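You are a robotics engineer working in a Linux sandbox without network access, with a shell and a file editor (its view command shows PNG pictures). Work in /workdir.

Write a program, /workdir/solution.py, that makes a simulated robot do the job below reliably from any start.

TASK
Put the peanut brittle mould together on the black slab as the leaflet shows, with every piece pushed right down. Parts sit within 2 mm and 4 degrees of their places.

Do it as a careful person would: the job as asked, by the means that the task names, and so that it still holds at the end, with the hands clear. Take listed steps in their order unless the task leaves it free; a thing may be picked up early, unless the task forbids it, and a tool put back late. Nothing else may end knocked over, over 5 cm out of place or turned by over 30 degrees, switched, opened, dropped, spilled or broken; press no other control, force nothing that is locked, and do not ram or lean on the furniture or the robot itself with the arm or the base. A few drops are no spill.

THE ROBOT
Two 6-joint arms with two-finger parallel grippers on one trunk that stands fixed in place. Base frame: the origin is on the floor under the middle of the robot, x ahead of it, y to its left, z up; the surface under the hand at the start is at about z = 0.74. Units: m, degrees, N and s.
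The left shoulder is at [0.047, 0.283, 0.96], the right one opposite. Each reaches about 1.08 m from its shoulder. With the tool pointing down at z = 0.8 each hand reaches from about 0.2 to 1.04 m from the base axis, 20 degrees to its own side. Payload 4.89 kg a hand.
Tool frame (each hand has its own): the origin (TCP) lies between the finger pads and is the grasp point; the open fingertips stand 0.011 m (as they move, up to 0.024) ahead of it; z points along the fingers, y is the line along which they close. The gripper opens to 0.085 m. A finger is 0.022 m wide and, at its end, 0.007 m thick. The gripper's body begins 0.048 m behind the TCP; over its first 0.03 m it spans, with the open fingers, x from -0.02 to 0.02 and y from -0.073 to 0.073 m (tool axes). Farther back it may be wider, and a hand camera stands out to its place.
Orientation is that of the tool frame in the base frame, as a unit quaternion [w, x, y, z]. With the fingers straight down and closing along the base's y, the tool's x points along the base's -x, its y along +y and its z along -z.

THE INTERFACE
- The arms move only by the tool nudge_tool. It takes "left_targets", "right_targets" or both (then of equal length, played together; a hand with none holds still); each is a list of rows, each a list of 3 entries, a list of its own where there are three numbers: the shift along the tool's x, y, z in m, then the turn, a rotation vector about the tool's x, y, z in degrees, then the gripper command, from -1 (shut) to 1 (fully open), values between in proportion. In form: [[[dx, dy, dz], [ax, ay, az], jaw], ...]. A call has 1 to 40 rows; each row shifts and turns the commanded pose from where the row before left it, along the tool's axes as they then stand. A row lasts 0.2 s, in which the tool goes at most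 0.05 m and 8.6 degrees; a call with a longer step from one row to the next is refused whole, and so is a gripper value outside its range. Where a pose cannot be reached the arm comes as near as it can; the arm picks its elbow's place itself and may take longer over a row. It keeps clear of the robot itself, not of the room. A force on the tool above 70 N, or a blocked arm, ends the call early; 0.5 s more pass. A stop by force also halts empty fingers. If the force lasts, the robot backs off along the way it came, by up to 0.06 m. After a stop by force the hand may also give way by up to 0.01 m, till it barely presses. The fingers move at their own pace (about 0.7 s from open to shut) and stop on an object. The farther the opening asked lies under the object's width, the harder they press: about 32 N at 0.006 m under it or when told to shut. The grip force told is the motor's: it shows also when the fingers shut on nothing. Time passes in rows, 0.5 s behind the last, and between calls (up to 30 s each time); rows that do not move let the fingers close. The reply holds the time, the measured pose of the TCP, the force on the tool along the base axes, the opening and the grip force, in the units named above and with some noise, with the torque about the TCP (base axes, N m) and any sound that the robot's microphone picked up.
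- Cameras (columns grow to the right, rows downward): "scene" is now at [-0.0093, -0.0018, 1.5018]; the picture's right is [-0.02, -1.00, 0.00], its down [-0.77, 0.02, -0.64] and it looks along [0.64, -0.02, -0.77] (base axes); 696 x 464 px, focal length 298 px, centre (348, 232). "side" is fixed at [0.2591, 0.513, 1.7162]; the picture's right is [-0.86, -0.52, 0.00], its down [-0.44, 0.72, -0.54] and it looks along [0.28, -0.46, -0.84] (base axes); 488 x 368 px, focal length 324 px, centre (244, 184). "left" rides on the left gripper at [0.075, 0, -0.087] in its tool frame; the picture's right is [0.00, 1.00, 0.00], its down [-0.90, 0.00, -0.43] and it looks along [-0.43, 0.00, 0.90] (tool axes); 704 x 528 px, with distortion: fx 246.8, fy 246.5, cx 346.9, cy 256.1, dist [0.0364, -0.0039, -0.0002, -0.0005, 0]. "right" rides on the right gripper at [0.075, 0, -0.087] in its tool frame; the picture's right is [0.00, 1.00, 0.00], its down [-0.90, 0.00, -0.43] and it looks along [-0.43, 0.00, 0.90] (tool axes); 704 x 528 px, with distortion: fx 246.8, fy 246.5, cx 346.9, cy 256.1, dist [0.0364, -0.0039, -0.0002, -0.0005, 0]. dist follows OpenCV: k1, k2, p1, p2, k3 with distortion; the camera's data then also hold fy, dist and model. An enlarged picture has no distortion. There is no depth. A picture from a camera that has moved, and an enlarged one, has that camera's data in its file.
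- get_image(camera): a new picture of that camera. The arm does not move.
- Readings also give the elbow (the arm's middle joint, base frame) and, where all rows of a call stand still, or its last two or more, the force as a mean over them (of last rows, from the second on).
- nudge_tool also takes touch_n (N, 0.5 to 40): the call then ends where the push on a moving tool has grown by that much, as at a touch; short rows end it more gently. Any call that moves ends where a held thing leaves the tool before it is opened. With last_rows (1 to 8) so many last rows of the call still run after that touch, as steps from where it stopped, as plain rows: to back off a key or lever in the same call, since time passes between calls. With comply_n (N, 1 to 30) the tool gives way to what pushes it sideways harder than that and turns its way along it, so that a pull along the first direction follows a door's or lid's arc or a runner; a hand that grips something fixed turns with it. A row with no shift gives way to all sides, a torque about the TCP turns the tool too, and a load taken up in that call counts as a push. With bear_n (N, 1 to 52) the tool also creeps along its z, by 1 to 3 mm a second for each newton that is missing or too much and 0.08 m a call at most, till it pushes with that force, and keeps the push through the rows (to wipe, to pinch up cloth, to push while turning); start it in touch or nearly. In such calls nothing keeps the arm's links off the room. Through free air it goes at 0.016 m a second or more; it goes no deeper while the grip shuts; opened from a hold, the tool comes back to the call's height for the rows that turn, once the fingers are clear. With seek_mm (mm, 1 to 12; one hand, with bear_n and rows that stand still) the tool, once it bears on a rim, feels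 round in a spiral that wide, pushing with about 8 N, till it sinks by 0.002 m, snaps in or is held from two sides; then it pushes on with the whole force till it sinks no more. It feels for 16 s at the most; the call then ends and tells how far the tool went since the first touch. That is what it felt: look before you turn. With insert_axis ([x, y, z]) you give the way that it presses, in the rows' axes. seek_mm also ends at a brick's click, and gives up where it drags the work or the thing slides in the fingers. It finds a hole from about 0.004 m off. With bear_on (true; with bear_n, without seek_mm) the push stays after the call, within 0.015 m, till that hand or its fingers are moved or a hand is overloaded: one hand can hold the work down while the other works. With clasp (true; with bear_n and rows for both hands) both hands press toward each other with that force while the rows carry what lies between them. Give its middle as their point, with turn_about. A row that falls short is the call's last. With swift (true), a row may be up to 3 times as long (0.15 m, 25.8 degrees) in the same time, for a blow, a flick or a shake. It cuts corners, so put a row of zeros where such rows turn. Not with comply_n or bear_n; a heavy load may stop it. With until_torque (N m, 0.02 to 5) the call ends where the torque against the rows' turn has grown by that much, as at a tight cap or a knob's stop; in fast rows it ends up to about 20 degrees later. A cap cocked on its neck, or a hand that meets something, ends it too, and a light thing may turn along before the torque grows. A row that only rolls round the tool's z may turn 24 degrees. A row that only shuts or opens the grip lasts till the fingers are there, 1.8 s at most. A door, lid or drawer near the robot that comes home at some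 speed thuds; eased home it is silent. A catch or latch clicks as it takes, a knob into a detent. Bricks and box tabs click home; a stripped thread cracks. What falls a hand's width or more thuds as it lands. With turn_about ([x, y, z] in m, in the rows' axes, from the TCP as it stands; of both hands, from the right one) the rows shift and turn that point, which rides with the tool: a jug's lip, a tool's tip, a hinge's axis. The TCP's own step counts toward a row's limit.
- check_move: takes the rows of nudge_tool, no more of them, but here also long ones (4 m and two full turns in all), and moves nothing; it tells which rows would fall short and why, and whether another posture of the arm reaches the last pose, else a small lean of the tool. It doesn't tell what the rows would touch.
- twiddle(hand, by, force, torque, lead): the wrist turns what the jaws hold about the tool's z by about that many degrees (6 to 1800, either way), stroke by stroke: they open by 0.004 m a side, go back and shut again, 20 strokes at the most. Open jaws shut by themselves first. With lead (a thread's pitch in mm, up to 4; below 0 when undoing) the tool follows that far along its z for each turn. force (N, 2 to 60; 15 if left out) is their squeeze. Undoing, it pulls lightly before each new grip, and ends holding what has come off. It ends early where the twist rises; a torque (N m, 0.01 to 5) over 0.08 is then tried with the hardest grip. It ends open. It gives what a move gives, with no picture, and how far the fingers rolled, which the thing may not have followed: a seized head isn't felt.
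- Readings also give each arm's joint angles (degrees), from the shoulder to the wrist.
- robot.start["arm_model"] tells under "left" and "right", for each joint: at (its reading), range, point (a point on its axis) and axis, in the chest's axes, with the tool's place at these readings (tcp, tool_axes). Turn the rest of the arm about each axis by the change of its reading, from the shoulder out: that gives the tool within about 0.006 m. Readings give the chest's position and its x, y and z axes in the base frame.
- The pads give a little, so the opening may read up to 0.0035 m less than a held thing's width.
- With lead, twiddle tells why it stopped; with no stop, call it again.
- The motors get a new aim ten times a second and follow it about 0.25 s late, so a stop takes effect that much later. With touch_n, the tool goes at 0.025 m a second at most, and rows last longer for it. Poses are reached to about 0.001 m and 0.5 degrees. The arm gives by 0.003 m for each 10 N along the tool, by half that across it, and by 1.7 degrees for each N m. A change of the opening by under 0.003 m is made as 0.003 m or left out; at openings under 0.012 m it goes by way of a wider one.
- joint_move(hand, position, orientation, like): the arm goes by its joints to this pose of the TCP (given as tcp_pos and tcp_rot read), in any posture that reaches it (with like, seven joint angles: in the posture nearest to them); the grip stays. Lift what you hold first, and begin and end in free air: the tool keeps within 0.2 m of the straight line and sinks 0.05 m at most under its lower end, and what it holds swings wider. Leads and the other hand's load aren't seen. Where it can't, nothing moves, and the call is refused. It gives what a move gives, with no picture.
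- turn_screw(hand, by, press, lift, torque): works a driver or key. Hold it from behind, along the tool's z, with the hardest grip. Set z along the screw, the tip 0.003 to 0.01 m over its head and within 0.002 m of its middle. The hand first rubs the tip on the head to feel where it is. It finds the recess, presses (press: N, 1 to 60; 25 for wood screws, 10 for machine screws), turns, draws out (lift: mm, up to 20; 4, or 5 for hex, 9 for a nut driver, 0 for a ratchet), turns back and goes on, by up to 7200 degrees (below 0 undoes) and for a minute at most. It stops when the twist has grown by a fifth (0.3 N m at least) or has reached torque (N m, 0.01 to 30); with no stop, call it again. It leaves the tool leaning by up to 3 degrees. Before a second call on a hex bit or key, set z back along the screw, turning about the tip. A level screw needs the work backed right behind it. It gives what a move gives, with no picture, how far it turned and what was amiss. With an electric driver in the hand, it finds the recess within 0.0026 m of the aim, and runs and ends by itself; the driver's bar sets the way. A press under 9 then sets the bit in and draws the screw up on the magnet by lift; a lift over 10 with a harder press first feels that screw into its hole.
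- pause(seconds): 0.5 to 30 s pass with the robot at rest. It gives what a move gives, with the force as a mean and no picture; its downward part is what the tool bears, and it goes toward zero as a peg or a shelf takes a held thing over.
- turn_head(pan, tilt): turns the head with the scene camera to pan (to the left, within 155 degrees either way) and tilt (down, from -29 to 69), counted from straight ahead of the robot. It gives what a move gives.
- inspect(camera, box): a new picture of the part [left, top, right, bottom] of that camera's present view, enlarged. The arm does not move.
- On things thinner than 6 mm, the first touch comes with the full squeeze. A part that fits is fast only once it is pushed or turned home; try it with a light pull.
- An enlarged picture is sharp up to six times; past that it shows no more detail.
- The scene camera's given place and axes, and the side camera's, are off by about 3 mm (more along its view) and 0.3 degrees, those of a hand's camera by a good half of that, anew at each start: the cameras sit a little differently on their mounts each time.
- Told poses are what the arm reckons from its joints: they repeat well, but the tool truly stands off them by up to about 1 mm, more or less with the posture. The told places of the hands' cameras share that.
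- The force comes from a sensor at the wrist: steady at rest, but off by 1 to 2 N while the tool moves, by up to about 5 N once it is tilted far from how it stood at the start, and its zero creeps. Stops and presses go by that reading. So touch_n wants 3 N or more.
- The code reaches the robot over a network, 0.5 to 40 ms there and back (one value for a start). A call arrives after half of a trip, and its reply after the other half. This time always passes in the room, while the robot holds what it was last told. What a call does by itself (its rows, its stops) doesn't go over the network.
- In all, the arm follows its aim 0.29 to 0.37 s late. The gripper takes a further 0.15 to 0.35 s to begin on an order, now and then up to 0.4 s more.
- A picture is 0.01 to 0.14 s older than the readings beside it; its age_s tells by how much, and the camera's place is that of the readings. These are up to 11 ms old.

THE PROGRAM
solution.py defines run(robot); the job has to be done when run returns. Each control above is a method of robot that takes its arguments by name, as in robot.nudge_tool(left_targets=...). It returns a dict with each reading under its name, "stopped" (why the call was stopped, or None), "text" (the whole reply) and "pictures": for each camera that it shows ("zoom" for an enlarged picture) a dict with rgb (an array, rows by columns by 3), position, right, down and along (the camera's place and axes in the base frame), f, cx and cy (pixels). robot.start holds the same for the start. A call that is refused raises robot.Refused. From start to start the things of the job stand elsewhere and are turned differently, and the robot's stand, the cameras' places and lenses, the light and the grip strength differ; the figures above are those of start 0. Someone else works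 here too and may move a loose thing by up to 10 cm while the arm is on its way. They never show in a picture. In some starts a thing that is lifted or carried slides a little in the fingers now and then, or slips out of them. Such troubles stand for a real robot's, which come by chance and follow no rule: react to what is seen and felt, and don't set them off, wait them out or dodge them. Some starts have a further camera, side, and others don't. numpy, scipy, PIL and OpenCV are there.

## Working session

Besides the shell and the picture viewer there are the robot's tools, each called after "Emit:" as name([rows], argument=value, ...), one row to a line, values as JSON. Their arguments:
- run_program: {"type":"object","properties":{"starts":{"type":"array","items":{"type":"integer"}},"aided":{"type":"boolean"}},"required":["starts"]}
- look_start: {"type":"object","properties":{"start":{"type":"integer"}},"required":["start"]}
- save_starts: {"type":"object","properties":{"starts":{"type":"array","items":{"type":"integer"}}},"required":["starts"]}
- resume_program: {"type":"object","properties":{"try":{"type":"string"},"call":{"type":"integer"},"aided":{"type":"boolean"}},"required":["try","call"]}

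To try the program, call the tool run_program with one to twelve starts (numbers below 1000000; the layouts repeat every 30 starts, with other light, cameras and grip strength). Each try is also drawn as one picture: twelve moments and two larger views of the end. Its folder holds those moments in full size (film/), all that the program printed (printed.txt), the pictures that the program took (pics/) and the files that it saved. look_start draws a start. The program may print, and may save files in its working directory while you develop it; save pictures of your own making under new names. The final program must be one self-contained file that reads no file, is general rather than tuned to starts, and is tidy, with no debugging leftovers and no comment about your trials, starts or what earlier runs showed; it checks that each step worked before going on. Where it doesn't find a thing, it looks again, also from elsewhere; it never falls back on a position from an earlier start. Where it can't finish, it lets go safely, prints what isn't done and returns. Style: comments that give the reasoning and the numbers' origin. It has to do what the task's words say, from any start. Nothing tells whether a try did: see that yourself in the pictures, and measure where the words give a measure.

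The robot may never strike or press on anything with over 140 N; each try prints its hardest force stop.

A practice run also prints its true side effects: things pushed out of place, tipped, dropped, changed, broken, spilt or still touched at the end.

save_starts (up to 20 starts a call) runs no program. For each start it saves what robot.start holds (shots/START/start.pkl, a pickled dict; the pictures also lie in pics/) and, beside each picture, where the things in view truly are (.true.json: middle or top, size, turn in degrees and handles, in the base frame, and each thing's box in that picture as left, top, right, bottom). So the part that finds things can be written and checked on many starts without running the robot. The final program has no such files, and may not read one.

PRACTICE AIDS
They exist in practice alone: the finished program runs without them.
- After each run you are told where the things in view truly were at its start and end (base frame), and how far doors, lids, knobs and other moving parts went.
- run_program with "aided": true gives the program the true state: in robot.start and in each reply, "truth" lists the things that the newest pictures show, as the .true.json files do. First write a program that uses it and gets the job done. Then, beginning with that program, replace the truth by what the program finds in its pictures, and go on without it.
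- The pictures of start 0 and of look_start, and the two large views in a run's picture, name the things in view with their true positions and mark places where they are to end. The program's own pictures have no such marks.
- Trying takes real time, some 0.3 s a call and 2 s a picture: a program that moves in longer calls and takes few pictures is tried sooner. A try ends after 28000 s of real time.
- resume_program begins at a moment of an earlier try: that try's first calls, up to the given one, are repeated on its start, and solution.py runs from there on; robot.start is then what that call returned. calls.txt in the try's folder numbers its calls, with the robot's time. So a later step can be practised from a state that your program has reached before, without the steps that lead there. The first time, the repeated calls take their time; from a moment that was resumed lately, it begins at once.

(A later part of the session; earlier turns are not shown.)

View /workdir/pics/m0.png

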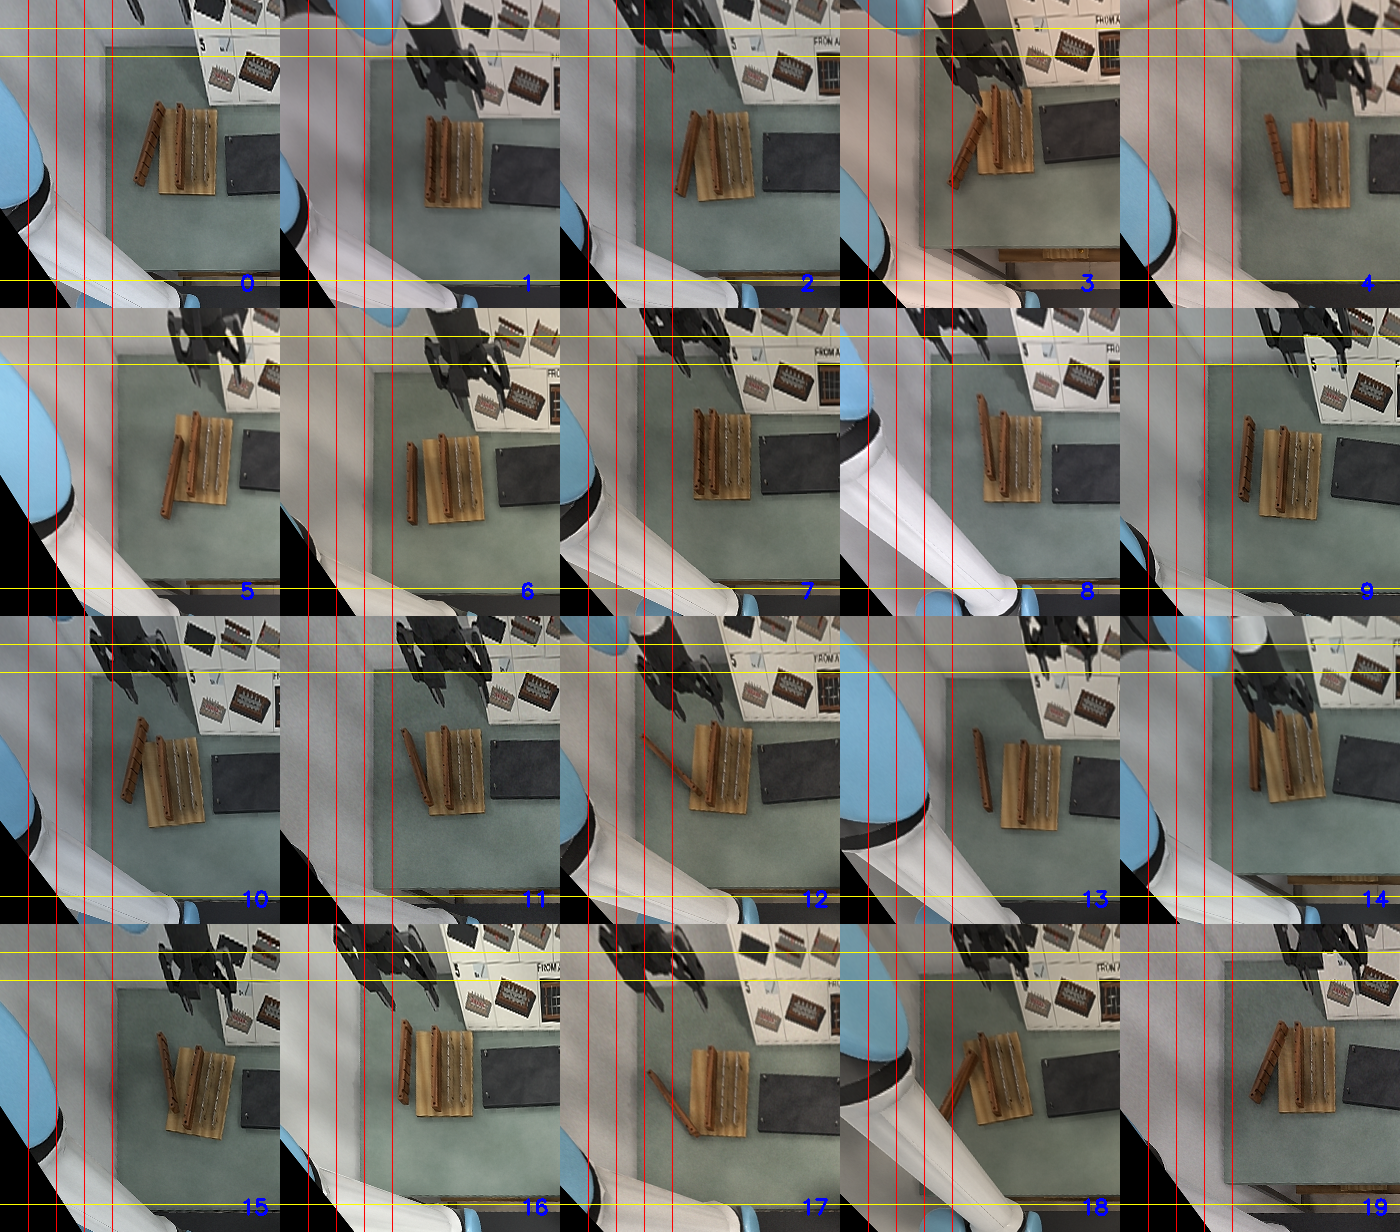

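```bash
cd /workdir && ls -la . dev dev/src runs
```

```text
.:
total 44
drwxr-xr-x  7 agent agent  4096 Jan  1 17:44 .
drwxr-xr-x 22 root  root   4096 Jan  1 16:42 ..
drwxr-xr-x  3 agent agent  4096 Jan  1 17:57 dev
drwxr-xr-x  2 agent agent  4096 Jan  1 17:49 pics
drwxr-xr-x 14 agent agent  4096 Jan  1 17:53 runs
drwxr-xr-x 22 agent agent  4096 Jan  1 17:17 shots
-rw-r--r--  1 agent agent 11015 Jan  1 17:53 solution.py
drwxr-xr-x  3 agent agent  4096 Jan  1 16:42 start0

dev:
total 80
drwxr-xr-x 3 agent agent  4096 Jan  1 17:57 .
drwxr-xr-x 7 agent agent  4096 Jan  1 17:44 ..
-rw-r--r-- 1 agent agent 28634 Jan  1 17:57 _lib.py
-rw-r--r-- 1 agent agent  2238 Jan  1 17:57 dbg.py
-rw-r--r-- 1 agent agent  1087 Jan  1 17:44 hook.py
-rw-r--r-- 1 agent agent  8467 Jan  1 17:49 lib0.py
-rw-r--r-- 1 agent agent   426 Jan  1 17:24 mont.py
drwxr-xr-x 2 agent agent  4096 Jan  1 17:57 src
-rw-r--r-- 1 agent agent  1297 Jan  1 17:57 t1.py
-rw-r--r-- 1 agent agent  1384 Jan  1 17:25 util.py
-rw-r--r-- 1 agent agent  2463 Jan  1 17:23 x_base.py
-rw-r--r-- 1 agent agent   136 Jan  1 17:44 x_cam.py

dev/src:
total 44
drwxr-xr-x 2 agent agent  4096 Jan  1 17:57 .
drwxr-xr-x 3 agent agent  4096 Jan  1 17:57 ..
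-rw-r--r-- 1 agent agent  2554 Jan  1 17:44 a_base.py
-rw-r--r-- 1 agent agent  7235 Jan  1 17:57 b_shapes.py
-rw-r--r-- 1 agent agent 13068 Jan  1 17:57 c_vision.py
-rw-r--r-- 1 agent agent  5777 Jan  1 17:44 e_arm.py

runs:
total 56
drwxr-xr-x 14 agent agent 4096 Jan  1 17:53 .
drwxr-xr-x  7 agent agent 4096 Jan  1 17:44 ..
drwxr-xr-x  4 agent agent 4096 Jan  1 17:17 002_start0
drwxr-xr-x  4 agent agent 4096 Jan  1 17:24 003_start0
drwxr-xr-x  4 agent agent 4096 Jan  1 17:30 004_start0
drwxr-xr-x  4 agent agent 4096 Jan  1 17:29 004_start1
drwxr-xr-x  4 agent agent 4096 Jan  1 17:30 004_start2
drwxr-xr-x  4 agent agent 4096 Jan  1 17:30 004_start3
drwxr-xr-x  4 agent agent 4096 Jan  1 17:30 004_start4
drwxr-xr-x  4 agent agent 4096 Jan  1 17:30 004_start5
drwxr-xr-x  4 agent agent 4096 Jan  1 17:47 005_start0
drwxr-xr-x  4 agent agent 4096 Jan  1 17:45 005_start4
drwxr-xr-x  4 agent agent 4096 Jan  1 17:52 006_start0
drwxr-xr-x  4 agent agent 4096 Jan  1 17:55 007_start0
```

```bash
cd /workdir && cat dev/src/a_base.py dev/src/b_shapes.py
```

```text
"""Put the peanut brittle mould together on the slab, in the leaflet's order.

Every piece is found by fitting its edge model to hand camera pictures, picked up, stood upright
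by a handover where it lies on its side, lined up over its seat while both hand cameras watch,
pushed down, and measured again.  Lengths are in metres, angles in degrees, poses 4x4 matrices.
"""
import itertools

import cv2
import numpy as np

MM = 0.001
X, Y, Z = np.eye(3)


class Trouble(Exception):
    """A step did not work out; the caller looks again and tries anew."""


# ------------------------------------------------------------------------------------- geometry

def unit(v):
    return v / np.linalg.norm(v, axis=-1, keepdims=True)


def turn(vector):
    """Rotation matrix of a rotation vector in degrees."""
    return cv2.Rodrigues(np.radians(np.asarray(vector, float)))[0]


def turn_of(R):
    """Rotation vector in degrees of a rotation matrix."""
    s = np.array([R[2, 1] - R[1, 2], R[0, 2] - R[2, 0], R[1, 0] - R[0, 1]]) / 2
    if np.trace(R) > 2.9:  # OpenCV rounds very small turns to zero
        return np.degrees(s / np.sinc(np.arcsin(np.linalg.norm(s)) / np.pi))
    return np.degrees(cv2.Rodrigues(np.ascontiguousarray(R))[0].ravel())


def pose(p=(0, 0, 0), R=np.eye(3)):
    T = np.eye(4)
    T[:3, :3], T[:3, 3] = R, p
    return T


def inverse(T):
    return pose(-T[:3, :3].T @ T[:3, 3], T[:3, :3].T)


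def apply(T, points):
    return np.asarray(points) @ T[:3, :3].T + T[:3, 3]


def shifted(T, by):
    """The pose T moved along the base axes."""
    return pose(by) @ T


def gap_between(A, B):
    """Distance and angle between two poses."""
    return np.linalg.norm(A[:3, 3] - B[:3, 3]), np.linalg.norm(turn_of(A[:3, :3].T @ B[:3, :3]))


def swing(a, b):
    """The smallest rotation that takes the unit vector a to b."""
    axis = np.cross(a, b)
    sine = np.linalg.norm(axis)
    return turn(axis / max(sine, 1e-12) * np.degrees(np.arctan2(sine, a @ b)))


def heading(v):
    return np.degrees(np.arctan2(v[1], v[0]))


def wrap(angle, period=360):
    return (angle + period / 2) % period - period / 2


DOWN = np.diag([-1.0, 1.0, -1.0])  # fingers down, the hand's camera on the robot's side


def pointing(yaw=0.0, along=-Z):
    """Tool orientation: DOWN turned about the vertical, then swung to point along a direction."""
    return swing(-Z, unit(np.asarray(along, float))) @ turn(Z * yaw) @ DOWN


def yaw_of(R):
    """The yaw that `pointing` needs to give R."""
    return heading(swing(-Z, R[:, 2]).T @ -R[:, 0])


# --------------------------------------------------------------------------------------- shapes
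# Sizes were measured in enlarged pictures of the parts.  In a piece's own frame x runs along it,
# y through its thickness and z up, as it stands in the mould.

TABLE_Z = 0.740
HEIGHT = 28 * MM                  # of every piece
PIN_X, PIN_Y, PIN_HEIGHT = 127 * MM, 73 * MM, 20 * MM
WALL_X, LONG_Y = 108.5 * MM, 21 * MM
SHORT_XS = 35 * MM * np.arange(-2, 3)
NARROW, WIDE = 4.2 * MM, 11.2 * MM  # slots: 0.6 mm of play to each side of a 3 or 10 mm piece


def box(centre, half, R=np.eye(3)):
    return pose(centre, R), np.array(half, float)


class Shape:
    """A solid as boxes (for hiding and for collisions) and as points on its edges (for fitting).

    Each edge point has the edge's direction and the normals of the two faces that meet there.
    """

    def __init__(self, name, half, wooden=False, rounding=0.0):
        self.name, self.half, self.wooden, self.rounding = name, np.array(half) * MM, wooden, rounding
        self.boxes = []
        self.edges = np.zeros((0, 4, 3))

    def add_edge(self, a, b, normal_a, normal_b):
        length = np.linalg.norm(b - a)
        # Short edges alone fix a piece lengthwise, so they get more points; corners are blurred.
        count = int(np.ceil(length / ((4 if length > 20 * MM else 1.5) * MM)))
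        rim = min(0.3, (0.8 * MM + 1.5 * self.rounding) / length)
        rows = [[a + t * (b - a), unit(b - a), normal_a, normal_b] for t in np.linspace(rim, 1 - rim, count)]
        self.edges = np.concatenate([self.edges, rows])

    def add_circle(self, centre, radius, face, wall_sign):
        for angle in range(0, 360, 20):
            out = turn(Z * angle)[:, 0]
            row = [centre + radius * out, np.cross(Z, out), face, wall_sign * out]
            self.edges = np.concatenate([self.edges, [row]])

    def extrude(self, across, depth=0.0, upper=(), lower=()):
        """Build the solid from its outline in x and `across`, with (x, width) notches in two sides."""
        v, w = np.eye(3)[across], np.eye(3)[3 - across]
        hx, hv, hw = self.half[0], self.half[across], self.half[3 - across]
        outline = []
        for side, notches in ((-1, lower), (1, upper)):  # anticlockwise
            outline.append((side * hx, side * hv))
            for x, width in sorted(notches, reverse=side > 0):
                first, last, floor = x + side * width / 2, x - side * width / 2, side * (hv - depth)
                outline += [(first, side * hv), (first, floor), (last, floor), (last, side * hv)]
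            outline.append((-side * hx, side * hv))
        corners = np.array([x * X + y * v for x, y in outline])
        runs = unit(np.roll(corners, -1, axis=0) - corners)
        normals = np.outer(runs @ v, X) - np.outer(runs @ X, v)
        for i, a in enumerate(corners):
            b = corners[(i + 1) % len(corners)]
            for side in (-1, 1):
                self.add_edge(a + side * hw * w, b + side * hw * w, normals[i], side * w)
            if runs[i - 1] @ normals[i] > 0:  # inner corners hardly show
                self.add_edge(a - hw * w, a + hw * w, normals[i - 1], normals[i])
        cuts = np.unique(corners[:, 0])
        for first, last in zip(cuts, cuts[1:]):
            mid = (first + last) / 2
            top, foot = (hv - depth * any(abs(mid - x) < width / 2 for x, width in notches)
                         for notches in (upper, lower))
            self.boxes.append(box(mid * X + (top - foot) / 2 * v,
                                  (last - first) / 2 * X + (top + foot) / 2 * v + hw * w))
        return self

    def add_blocks(self, centres, half):
        self.boxes += [box(np.array(c) * MM, np.array(half) * MM) for c in centres]
        return self


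def make_shapes():
    for_short = [(x, NARROW) for x in SHORT_XS]
    for_long = [(y, NARROW) for y in (-LONG_Y, LONG_Y)]
    for_walls = [(x, WIDE) for x in (-WALL_X, WALL_X)]
    rail = Shape("rail", (138, 10, 14), wooden=True).extrude(1, 6 * MM, upper=for_short + for_walls)
    wall = Shape("end wall", (68.4, 5, 14), wooden=True).extrude(2, HEIGHT / 2, upper=for_long)
    long = Shape("long divider", (121, 1.5, 14)).extrude(2, HEIGHT / 2, upper=for_short, lower=for_walls)
    short = Shape("short divider", (68.4, 1.5, 14)).extrude(2, HEIGHT / 2, lower=for_long)
    slab = Shape("slab", (150, 100, 9), rounding=1.5 * MM).extrude(1)
    for a, b in itertools.product((-1, 1), repeat=2):
        rail.add_circle(a * PIN_X * X + b * HEIGHT / 2 * Z, 4.6 * MM, b * Z, -1)
        foot = np.array([a * PIN_X, b * PIN_Y, slab.half[2]])
        slab.boxes.append(box(foot + PIN_HEIGHT / 2 * Z, (3.5 * MM, 3.5 * MM, PIN_HEIGHT / 2)))
    rail_board = Shape("rail board", (100, 150, 5), rounding=1.5 * MM).extrude(1)
    divider_board = Shape("divider board", (140, 85, 5), rounding=1.5 * MM).extrude(1)
    return rail, wall, long, short, slab, rail_board, divider_board


RAIL, WALL, LONG, SHORT, SLAB, RAIL_BOARD, DIVIDER_BOARD = make_shapes()
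CORNERS = np.array(list(itertools.product((-1, 1), repeat=3)))


class Body:
    """A shape at a pose in the base frame."""

    def __init__(self, shape, T):
        self.shape, self.T = shape, T

    @property
    def centre(self):
        return self.T[:3, 3]

    @property
    def corners(self):
        return apply(self.T, CORNERS * self.shape.half)

    def boxes(self):
        return [(self.T @ T, half) for T, half in self.shape.boxes]


def fingertip(gap):
    """How far the fingertips stand ahead of the TCP: they swing on links 57.5 mm long."""
    return np.sqrt(0.0575 ** 2 - (gap / 2 - 0.0057) ** 2) - 0.033


def gripper_boxes(gap):
    """The gripper in its tool frame: the two pads first, then the links and the body."""
    tip, y = fingertip(gap), gap / 2

    def link(side, a, b, half_width, half_thickness):
        a, b = np.array([0, side * a[0], a[1]]), np.array([0, side * b[0], b[1]])
        run = unit(b - a)
        return box((a + b) / 2, (half_width, half_thickness, np.linalg.norm(b - a) / 2 + half_thickness / 2),
                   np.column_stack([X, np.cross(run, X), run]))

    knuckle = (y + 0.0255, tip - 0.051)
    elbow = (0.0555 + 0.08 * gap, -0.0635 - 0.28 * gap)
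    boxes = [box((0, side * (y + 0.0035), tip - 0.019), (0.011, 0.0035, 0.019)) for side in (-1, 1)]
    for side in (-1, 1):
        boxes += [link(side, (y + 0.007, tip - 0.022), (y + 0.009, tip - 0.045), 0.009, 0.006),
                  link(side, (y + 0.009, tip - 0.042), knuckle, 0.0135, 0.007),
                  link(side, knuckle, elbow, 0.0135, 0.007),
                  link(side, (y + 0.0075, tip - 0.0445), (0.0132, -0.0775), 0.0195, 0.006),
                  link(side, elbow, (0.03, -0.0835), 0.0135, 0.007)]
    return boxes + [box((0, 0, -0.08), (0.03, 0.04, 0.017)), box((0, 0, -0.16), (0.038, 0.04, 0.07))]


def depth_in(points, boxes):
    """For each point, how deep it lies in the boxes (negative: how far outside, by their faces)."""
    frames, halves = np.array([T for T, _ in boxes]), np.array([half for _, half in boxes])
    local = (points[None] - frames[:, None, :3, 3]) @ frames[:, :3, :3]
    return (halves[:, None] - np.abs(local)).min(axis=2).max(axis=0)
```

```bash
cd /workdir && cat dev/src/c_vision.py dev/src/e_arm.py
```

```text
# --------------------------------------------------------------------------------------- vision

def camera_pose(picture):
    left, _, right = np.linalg.svd(np.column_stack([picture[k] for k in ("right", "down", "along")]))
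    return pose(picture["position"], left @ right)


class View:
    """A picture without distortion, with its camera's pose and its edge pixels."""

    def __init__(self, picture, correction=np.eye(4), hidden_by=()):
        self.T = camera_pose(picture) @ correction
        self.f, self.middle = picture["f"], np.array([picture["cx"], picture["cy"]]) - 0.5
        rgb = np.asarray(picture["rgb"], np.float32)
        self.size = np.array(rgb.shape[1::-1])
        self.rgb = cv2.GaussianBlur(rgb, (0, 0), 1.0)
        self.free = np.zeros(rgb.shape[:2], np.uint8)
        self.free[3:-3, 3:-3] = 1
        for T, half in hidden_by:
            uv, depth = self.project(apply(T, CORNERS * (half + MM)))
            if depth.min() > 0.01:
                cv2.fillConvexPoly(self.free, cv2.convexHull(uv.round().astype(np.int32)), 0)
        self.find_edge_pixels()

    @property
    def eye(self):
        return self.T[:3, 3]

    def project(self, points):
        local = (points - self.eye) @ self.T[:3, :3]
        return self.middle + self.f * local[..., :2] / np.maximum(local[..., 2:], 1e-3), local[..., 2]

    def rays(self, uv):
        return unit(np.concatenate([(uv - self.middle) / self.f, np.ones_like(uv[..., :1])], -1)) @ self.T[:3, :3].T

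    def at(self, image, uv):
        column, row = np.moveaxis(np.clip(np.rint(uv), 0, self.size - 1).astype(np.intp), -1, 0)
        return image[row, column]

    def find_edge_pixels(self):
        # Logarithms make an edge's strength independent of the light; hue counts more than
        # brightness since wood on wood differs mostly in hue and shadows mostly in brightness.
        r, g, b = cv2.split(np.log(self.rgb + 20))
        self.channels = [(r + g + b) / 3, cv2.GaussianBlur(1.2 * (r - g), (0, 0), 0.7),
                         cv2.GaussianBlur(0.7 * (g - b), (0, 0), 0.7)]
        gx, gy = (np.array([cv2.Scharr(c, -1, i, 1 - i) / 32 for c in self.channels]) for i in (1, 0))
        xx, xy, yy = (gx * gx).sum(0), (gx * gy).sum(0), (gy * gy).sum(0)
        angle = np.arctan2(2 * xy, xx - yy) / 2
        slope = np.sqrt((xx + yy + np.hypot(xx - yy, 2 * xy)) / 2)
        nx, ny = np.cos(angle), np.sin(angle)
        v, u = np.indices(slope.shape, np.float32)
        ahead, behind = (cv2.remap(slope, u + s * nx, v + s * ny, cv2.INTER_LINEAR) for s in (1, -1))
        floor = max(2.5 * np.median(slope), 0.008)  # most pixels hold nothing but grain
        ridge = (slope > floor) & (slope >= ahead) & (slope > behind) & (self.free > 0)
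        ridge[0, 0] = True
        offset = (ahead - behind)[ridge] / (2 * (2 * slope - ahead - behind)[ridge] + 1e-9)
        self.edge_normal = np.column_stack([nx[ridge], ny[ridge]])
        self.edge_at = np.column_stack([u[ridge], v[ridge]]) + self.edge_normal * offset[:, None]
        self.edge_strength = slope[ridge] ** 2 / (slope[ridge] ** 2 + (2 * floor) ** 2)
        _, labels = cv2.distanceTransformWithLabels((~ridge).astype(np.uint8), cv2.DIST_L2, 5,
                                                    labelType=cv2.DIST_LABEL_PIXEL)
        self.nearest_edge = labels - 1

    def locate(self, points, directions):
        """Pixel, picture normal and pixels per metre of edge points."""
        uv, depth = self.project(points)
        run = self.project(points + directions * MM)[0] - uv
        return uv, unit(run[..., ::-1] * (1, -1) + 1e-9), self.f / np.maximum(depth, 1e-3)

    def edge_near(self, uv, normal):
        """The nearest edge pixel: its offset along the normal, and how well it suits that edge."""
        index = self.at(self.nearest_edge, uv)
        to = self.edge_at[index] - uv
        offset = (to * normal).sum(-1)
        aside = (to * to).sum(-1) - offset ** 2
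        agreement = (self.edge_normal[index] * normal).sum(-1) ** 2
        return offset, self.edge_strength[index] * agreement ** 6 * (aside < 2.5)

    def response(self, uv, normal, slack):
        """From 0 to 1: whether the picture has an edge here, within `slack` pixels."""
        offset, suits = self.edge_near(uv, normal)
        return suits * np.exp(-0.5 * (offset / slack) ** 2)

    def overhead(self, z, centre, half, cell):
        """The level plane at z seen from above: colours, where they are valid, and the places."""
        axes = [np.arange(c - h, c + h, cell) for c, h in zip(centre, half)]
        places = np.stack(np.broadcast_arrays(axes[0][None], axes[1][:, None], z), -1)
        uv = self.project(places)[0].astype(np.float32)
        return cv2.remap(self.rgb, uv, None, cv2.INTER_LINEAR), self.at(self.free, uv) > 0, places


def hidden(points, eye, bodies):
    """Which points have a body between them and the eye."""
    result = np.zeros(len(points), bool)
    for body in bodies:
        start, ends = apply(inverse(body.T), eye), apply(inverse(body.T), points)
        centres, halves = (np.array(v) for v in zip(*[(T[:3, 3], half) for T, half in body.shape.boxes]))
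        low, high = centres - halves, centres + halves
        # Shrunk a little, so that a body doesn't hide the edges that it merely touches.
        inset = 0.2 * MM + body.shape.rounding
        low[:, 1:] += inset
        high[:, 1:] -= inset
        low[:, 0] += inset
        high[:, 0] -= inset

        def crosses(low, high, ends):
            a, b = ((side[:, None] - start) / (ends - start + 1e-12) for side in (low, high))
            enter, leave = np.minimum(a, b).max(-1), np.maximum(a, b).min(-1)
            return ((enter < leave) & (enter < 1) & (leave > 0)).any(0)

        near = np.flatnonzero(crosses(low.min(0)[None], high.max(0)[None], ends))
        result[near] |= crosses(low, high, ends[near])
    return result


def visible_edges(body, view, others=()):
    """The body's edge points that the view should show, in its own frame, and their directions."""
    point, direction, a, b = np.moveaxis(body.shape.edges, 1, 0)
    sight = unit(apply(inverse(body.T), view.eye) - point)
    facing_a, facing_b = (sight * a).sum(1) > 0, (sight * b).sum(1) > 0
    keep = (facing_a | facing_b) & (np.abs((sight * direction).sum(1)) < 0.9)
    if body.shape.rounding:  # a rounded edge is sharp only in outline, where the ray grazes it
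        keep &= facing_a != facing_b
        out = unit(np.cross(sight, direction))
        out *= np.sign((out * (a + b)).sum(1))[:, None]
        point = point + body.shape.rounding * (out - a - b)
    world = apply(body.T, point)
    keep &= view.at(view.free, view.project(world)[0]) > 0
    keep[keep] = ~hidden(world[keep], view.eye, [body, *(o for o in others if o is not body)])
    return point[keep], direction[keep]


def fit(bodies, views, others=(), reach=3 * MM, cameras=()):
    """Move bodies (and cameras) till their edges lie on the pictures' edges.

    bodies:  (body, sigma) pairs; sigma says how far it may be off, as three shifts in mm and
             three turns in degrees along its own axes.
    cameras: (views, sigma) pairs; these views share one error of the camera's mounting.
    Each model point is drawn to all edge pixels within reach, ever more to the nearest.
    Returns the correction found for each camera.
    """
    movers = [[body] for body, _ in bodies] + [group for group, _ in cameras]
    sigma = np.concatenate([np.r_[np.array(s[:3]) * MM, np.radians(s[3:])] for _, s in (*bodies, *cameras)])
    first = [[thing.T for thing in group] for group in movers]
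    state = np.zeros(len(sigma))
    scene = [*others, *(body for body, _ in bodies if body not in others)]
    widths = np.geomspace(reach / 2, 0.1 * MM, 7)
    for stage, width in enumerate(widths):
        if stage % 3 == 0:
            seen = [(i, view, *visible_edges(body, view, scene))
                    for i, (body, _) in enumerate(bodies) for view in views]
        terms = []
        for i, view, point, direction in seen:
            if not len(point):
                continue
            T = bodies[i][0].T
            world = apply(T, point)
            uv, normal, scale = view.locate(world, direction @ T[:3, :3].T)
            blur = np.hypot(width * scale, 0.6)
            steps = 1.5 * np.arange(-int(blur.max() * 1.7) - 1, int(blur.max() * 1.7) + 2)
            offset, suits = view.edge_near(uv[:, None] + steps[:, None] * normal[:, None], normal[:, None])
            # How the pixel moves along the normal as the point moves: `pull`, in the base frame.
            pull = np.column_stack([normal, -((uv - view.middle) * normal).sum(1) / view.f])
            pull = scale[:, None] * pull @ view.T[:3, :3].T
            J = np.zeros((len(point), len(sigma)))
            blocks = [(i, T, 1)] + [(len(bodies) + k, view.T, -1)
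                                    for k, (group, _) in enumerate(cameras) if view in group]
            for k, frame, sign in blocks:
                J[:, 6 * k:6 * k + 3] = sign * pull @ frame[:3, :3]
                J[:, 6 * k + 3:6 * k + 6] = sign * np.cross(world - frame[:3, 3], pull) @ frame[:3, :3]
            terms.append((J, offset + steps, suits * (np.abs(offset) <= 0.75), blur, 0.4 * MM * scale + 0.4))
        step = np.zeros(len(sigma))
        for _ in range(5):
            H, g = np.diag(sigma ** -2.0), -state / sigma ** 2
            for J, offset, suits, blur, noise in terms:
                share = suits * np.exp(-0.5 * ((offset - (J @ step)[:, None]) / blur[:, None]) ** 2)
                share /= (share.sum(1, keepdims=True) + 0.15) * noise[:, None] ** 2
                H += J.T @ (J * share.sum(1)[:, None])
                g += J.T @ (share * offset).sum(1)
            step = np.linalg.solve(H, g)
        state += step
        changes = [pose(s[:3], turn(np.degrees(s[3:]))) for s in state.reshape(-1, 6)]
        for group, starts, change in zip(movers, first, changes):
            for thing, T in zip(group, starts):
                thing.T = T @ change
    return changes[len(bodies):]


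def edge_responses(body, views, others=()):
    """How well each visible edge point is met, and whether its edge runs across the body."""
    responses, across = [np.zeros(0)], [np.zeros(0, bool)]
    for view in views:
        point, direction = visible_edges(body, view, others)
        uv, normal, scale = view.locate(apply(body.T, point), direction @ body.T[:3, :3].T)
        responses.append(view.response(uv, normal, np.hypot(0.35 * MM * scale, 0.7)))
        across.append(np.abs(direction[:, 0]) < 0.9)
    return np.concatenate(responses), np.concatenate(across)


def support(body, views, others=()):
    """The mean edge response along the body and across it."""
    response, across = edge_responses(body, views, others)
    return tuple(response[part].sum() / (part.sum() + 3) for part in (~across, across))


def darkness(rgb, valid):
    grey = rgb.mean(-1)
    return np.clip(1.6 - 1.6 * grey / np.median(grey[valid]), 0, 0.6) / 0.6


def yellowness(rgb, valid):
    """Pale wood has far less blue than green, unlike table, slab and paper."""
    tint = np.log((rgb[..., 1] + 5) / (rgb[..., 2] + 5))
    return np.clip((tint - np.median(tint[valid]) - 0.08) / 0.15, 0, 1)


def find_plate(view, shape, likeness, centre, half):
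    """Find the slab or a board as the rectangle that is alike inside and unlike around it."""
    cell = 4 * MM
    rgb, valid, places = view.overhead(TABLE_Z + 2 * shape.half[2], centre, half, cell)
    image = np.where(valid, likeness(rgb, valid), 0.3).astype(np.float32)
    grid = np.moveaxis(np.mgrid[-52:53, -52:53][::-1] * cell, 0, -1)
    best = (0, None)
    for yaw in range(-180, 0, 3):
        outside = (np.abs(grid @ turn(Z * yaw)[:2, :2]) - shape.half[:2]).max(-1)
        inner, rim, ring = outside < 0, (outside < 0) & (outside > -0.02), (outside > 0) & (outside < 0.02)
        kernel = (inner / inner.sum() + rim / rim.sum()) / 2 - ring / ring.sum()
        score = cv2.filter2D(image, -1, kernel.astype(np.float32), borderType=cv2.BORDER_CONSTANT)
        if score.max() > best[0]:
            spot = places[np.unravel_index(score.argmax(), score.shape)]
            best = (score.max(), Body(shape, pose(spot - shape.half[2] * Z, turn(Z * yaw))))
    return best[1] if best[0] > 0.4 else None


def find_left_edge(view, slab):
    """The y at which the green table top ends; the room's wall stands just beyond it."""
    cell, window = 2 * MM, 50
    rgb, valid, places = view.overhead(TABLE_Z, slab.centre[:2] + (0.17, 0.62), (0.14, 0.33), cell)
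    green = np.log(rgb + 5) @ (-0.7, 1, -0.3)
    rows = np.flatnonzero(valid.sum(1) > 20)
    profile = np.array([np.median(green[row, valid[row]]) for row in rows])
    drops = [np.median(profile[i - window:i]) - np.median(profile[i:i + window])
             + profile[i - 6:i].mean() - profile[i:i + 6].mean() for i in range(window, len(rows) - 15)]
    return places[rows[window + np.argmax(drops)], 0, 1] if drops and max(drops) > 0.05 else None


# ----------------------------------------------------------------------------------------- arms

class Chain:
    """An arm's kinematics, to know beforehand which poses and which ways round it can manage."""

    def __init__(self, model, chest):
        used = [i for i, axis in enumerate(model["axis"]) if np.any(axis)]
        self.used = used
        self.at = np.array(model["at"])[used]
        self.low, self.high = np.array(model["range"])[used].T
        self.points = apply(chest, np.array(model["point"])[used])
        self.axes = unit(np.array(model["axis"])[used]) @ chest[:3, :3].T
        self.tool = chest @ pose(model["tcp"], turn(turn_of(np.array(model["tool_axes"]).T)))

    def forward(self, q):
        """Tool pose, and a point on and the direction of each joint's axis."""
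        T, points, axes = np.eye(4), [], []
        for point, axis, angle in zip(self.points, self.axes, q - self.at):
            points.append(apply(T, point))
            axes.append(T[:3, :3] @ axis)
            R = turn(axis * angle)
            T = T @ pose(point - R @ point, R)
        return T @ self.tool, np.array(points), np.array(axes)

    def solve(self, goal, q):
        """Joint angles for a pose close to that of q; None beyond reach or near a joint's stop."""
        for _ in range(12):
            T, points, axes = self.forward(q)
            error = np.r_[goal[:3, 3] - T[:3, 3], np.radians(turn_of(goal[:3, :3] @ T[:3, :3].T))]
            if np.abs(error).max() < 1e-3:
                return q if np.all((q > self.low + 3) & (q < self.high - 3)) else None
            J = np.vstack([np.cross(axes, T[:3, 3] - points).T, axes.T])
            q = q + np.degrees(np.linalg.solve(J.T @ J + 1e-5 * np.eye(6), J.T @ error)).clip(-20, 20)
        return None


def between(A, B, spin, step, step_angle):
    """Poses from A to B on a straight line that starts and ends gently; the yaw changes by spin."""
    a, b = A[:3, :3], B[:3, :3]
    lean_a, lean_b = (turn_of(swing(-Z, R[:, 2])) for R in (a, b))
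    rows = max(gap_between(A, B)[0] / step, np.hypot(spin, np.linalg.norm(lean_b - lean_a)) / step_angle)
    weights = np.ones(int(rows) + 1)
    if rows > 2:
        weights = np.r_[0.3, 0.7, weights[1:], 0.7, 0.3]
    return [pose(A[:3, 3] + t * (B[:3, 3] - A[:3, 3]),
                 turn(lean_a + t * (lean_b - lean_a)) @ turn(Z * (yaw_of(a) + t * spin)) @ DOWN)
            for t in np.cumsum(weights) / weights.sum()]


class Hand:
    """One arm with its gripper and camera.  `readings` is shared between the two hands."""

    FULL_GAP = 0.085

    def __init__(self, robot, side, readings):
        self.robot, self.side, self.readings = robot, side, readings
        self.outward = 1 if side == "left" else -1
        chest = pose(readings["chest position"], np.array(readings["chest axes"]).T)
        self.chain = Chain(readings["arm_model"][side], chest)
        self.opening = self.FULL_GAP  # as commanded
        self.lens = readings["pictures"][side]
        self.told_mount = inverse(self.pose) @ camera_pose(self.lens)
        self.correction = np.eye(4)  # from the camera's told pose to its true one

    @property
    def pose(self):
        w, *v = unit(np.array(self.readings[self.side + "_tcp_rot"]))
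        sine = np.linalg.norm(v)
        return pose(self.readings[self.side + "_tcp_pos"],
                    turn(np.array(v) / max(sine, 1e-9) * np.degrees(2 * np.arctan2(sine, w))))

    @property
    def joints(self):
        return np.array(self.readings[self.side + "_joint angles"])[self.chain.used]

    @property
    def gap(self):
        return self.readings[self.side + "_finger_gap"]

    @property
    def force(self):
        return np.array(self.readings[self.side + "_wrist_force"])

    @property
    def mount(self):
        return self.told_mount @ self.correction

    def plan(self, goals, step=0.04, step_angle=8.0, start=None):
        """Row poses through the goals and the joint angles at each; None if the arm can't do it."""
        A, q = start or (self.pose, self.joints)
        poses, angles = [], []
        for B in goals:
            short = wrap(yaw_of(B[:3, :3]) - yaw_of(A[:3, :3]))
            for spin in (short, short - np.copysign(360, short)):  # the wrist has stops at 175
                leg, track = between(A, B, spin, step, step_angle), [q]
                for T in leg:
                    track.append(self.chain.solve(T, track[-1]))
                    if track[-1] is None:
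                        break
                else:
                    break
            else:
                return None
            poses += leg
            angles += track[1:]
            A, q = B, track[-1]
        return poses, angles

    def play(self, poses, rest=0, **options):
        """Run the rows that lead through the poses, then `rest` still rows.  Returns why it stopped."""
        jaw = float(np.clip(2 * self.opening / self.FULL_GAP - 1, -1, 1))
        steps = [inverse(A) @ B for A, B in zip([self.pose] + poses, poses)] + [np.eye(4)] * rest
        rows = [[S[:3, 3].tolist(), turn_of(S[:3, :3]).tolist(), jaw] for S in steps]
        for first in range(0, len(rows), 40):
            reply = self.robot.nudge_tool(**{self.side + "_targets": rows[first:first + 40]}, **options)
            self.readings.update(reply)
            if reply["stopped"]:
                return reply["stopped"]
        return None

    def move(self, *goals, step=0.04, rest=0, **options):
        way = self.plan(goals, step)
        if way is None:
            raise Trouble(f"the {self.side} arm cannot reach {goals[-1][:3, 3].round(3)}")
        return self.play(way[0], rest, **options)

    def set_opening(self, opening):
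        self.opening = opening
        self.play([], rest=1)
```

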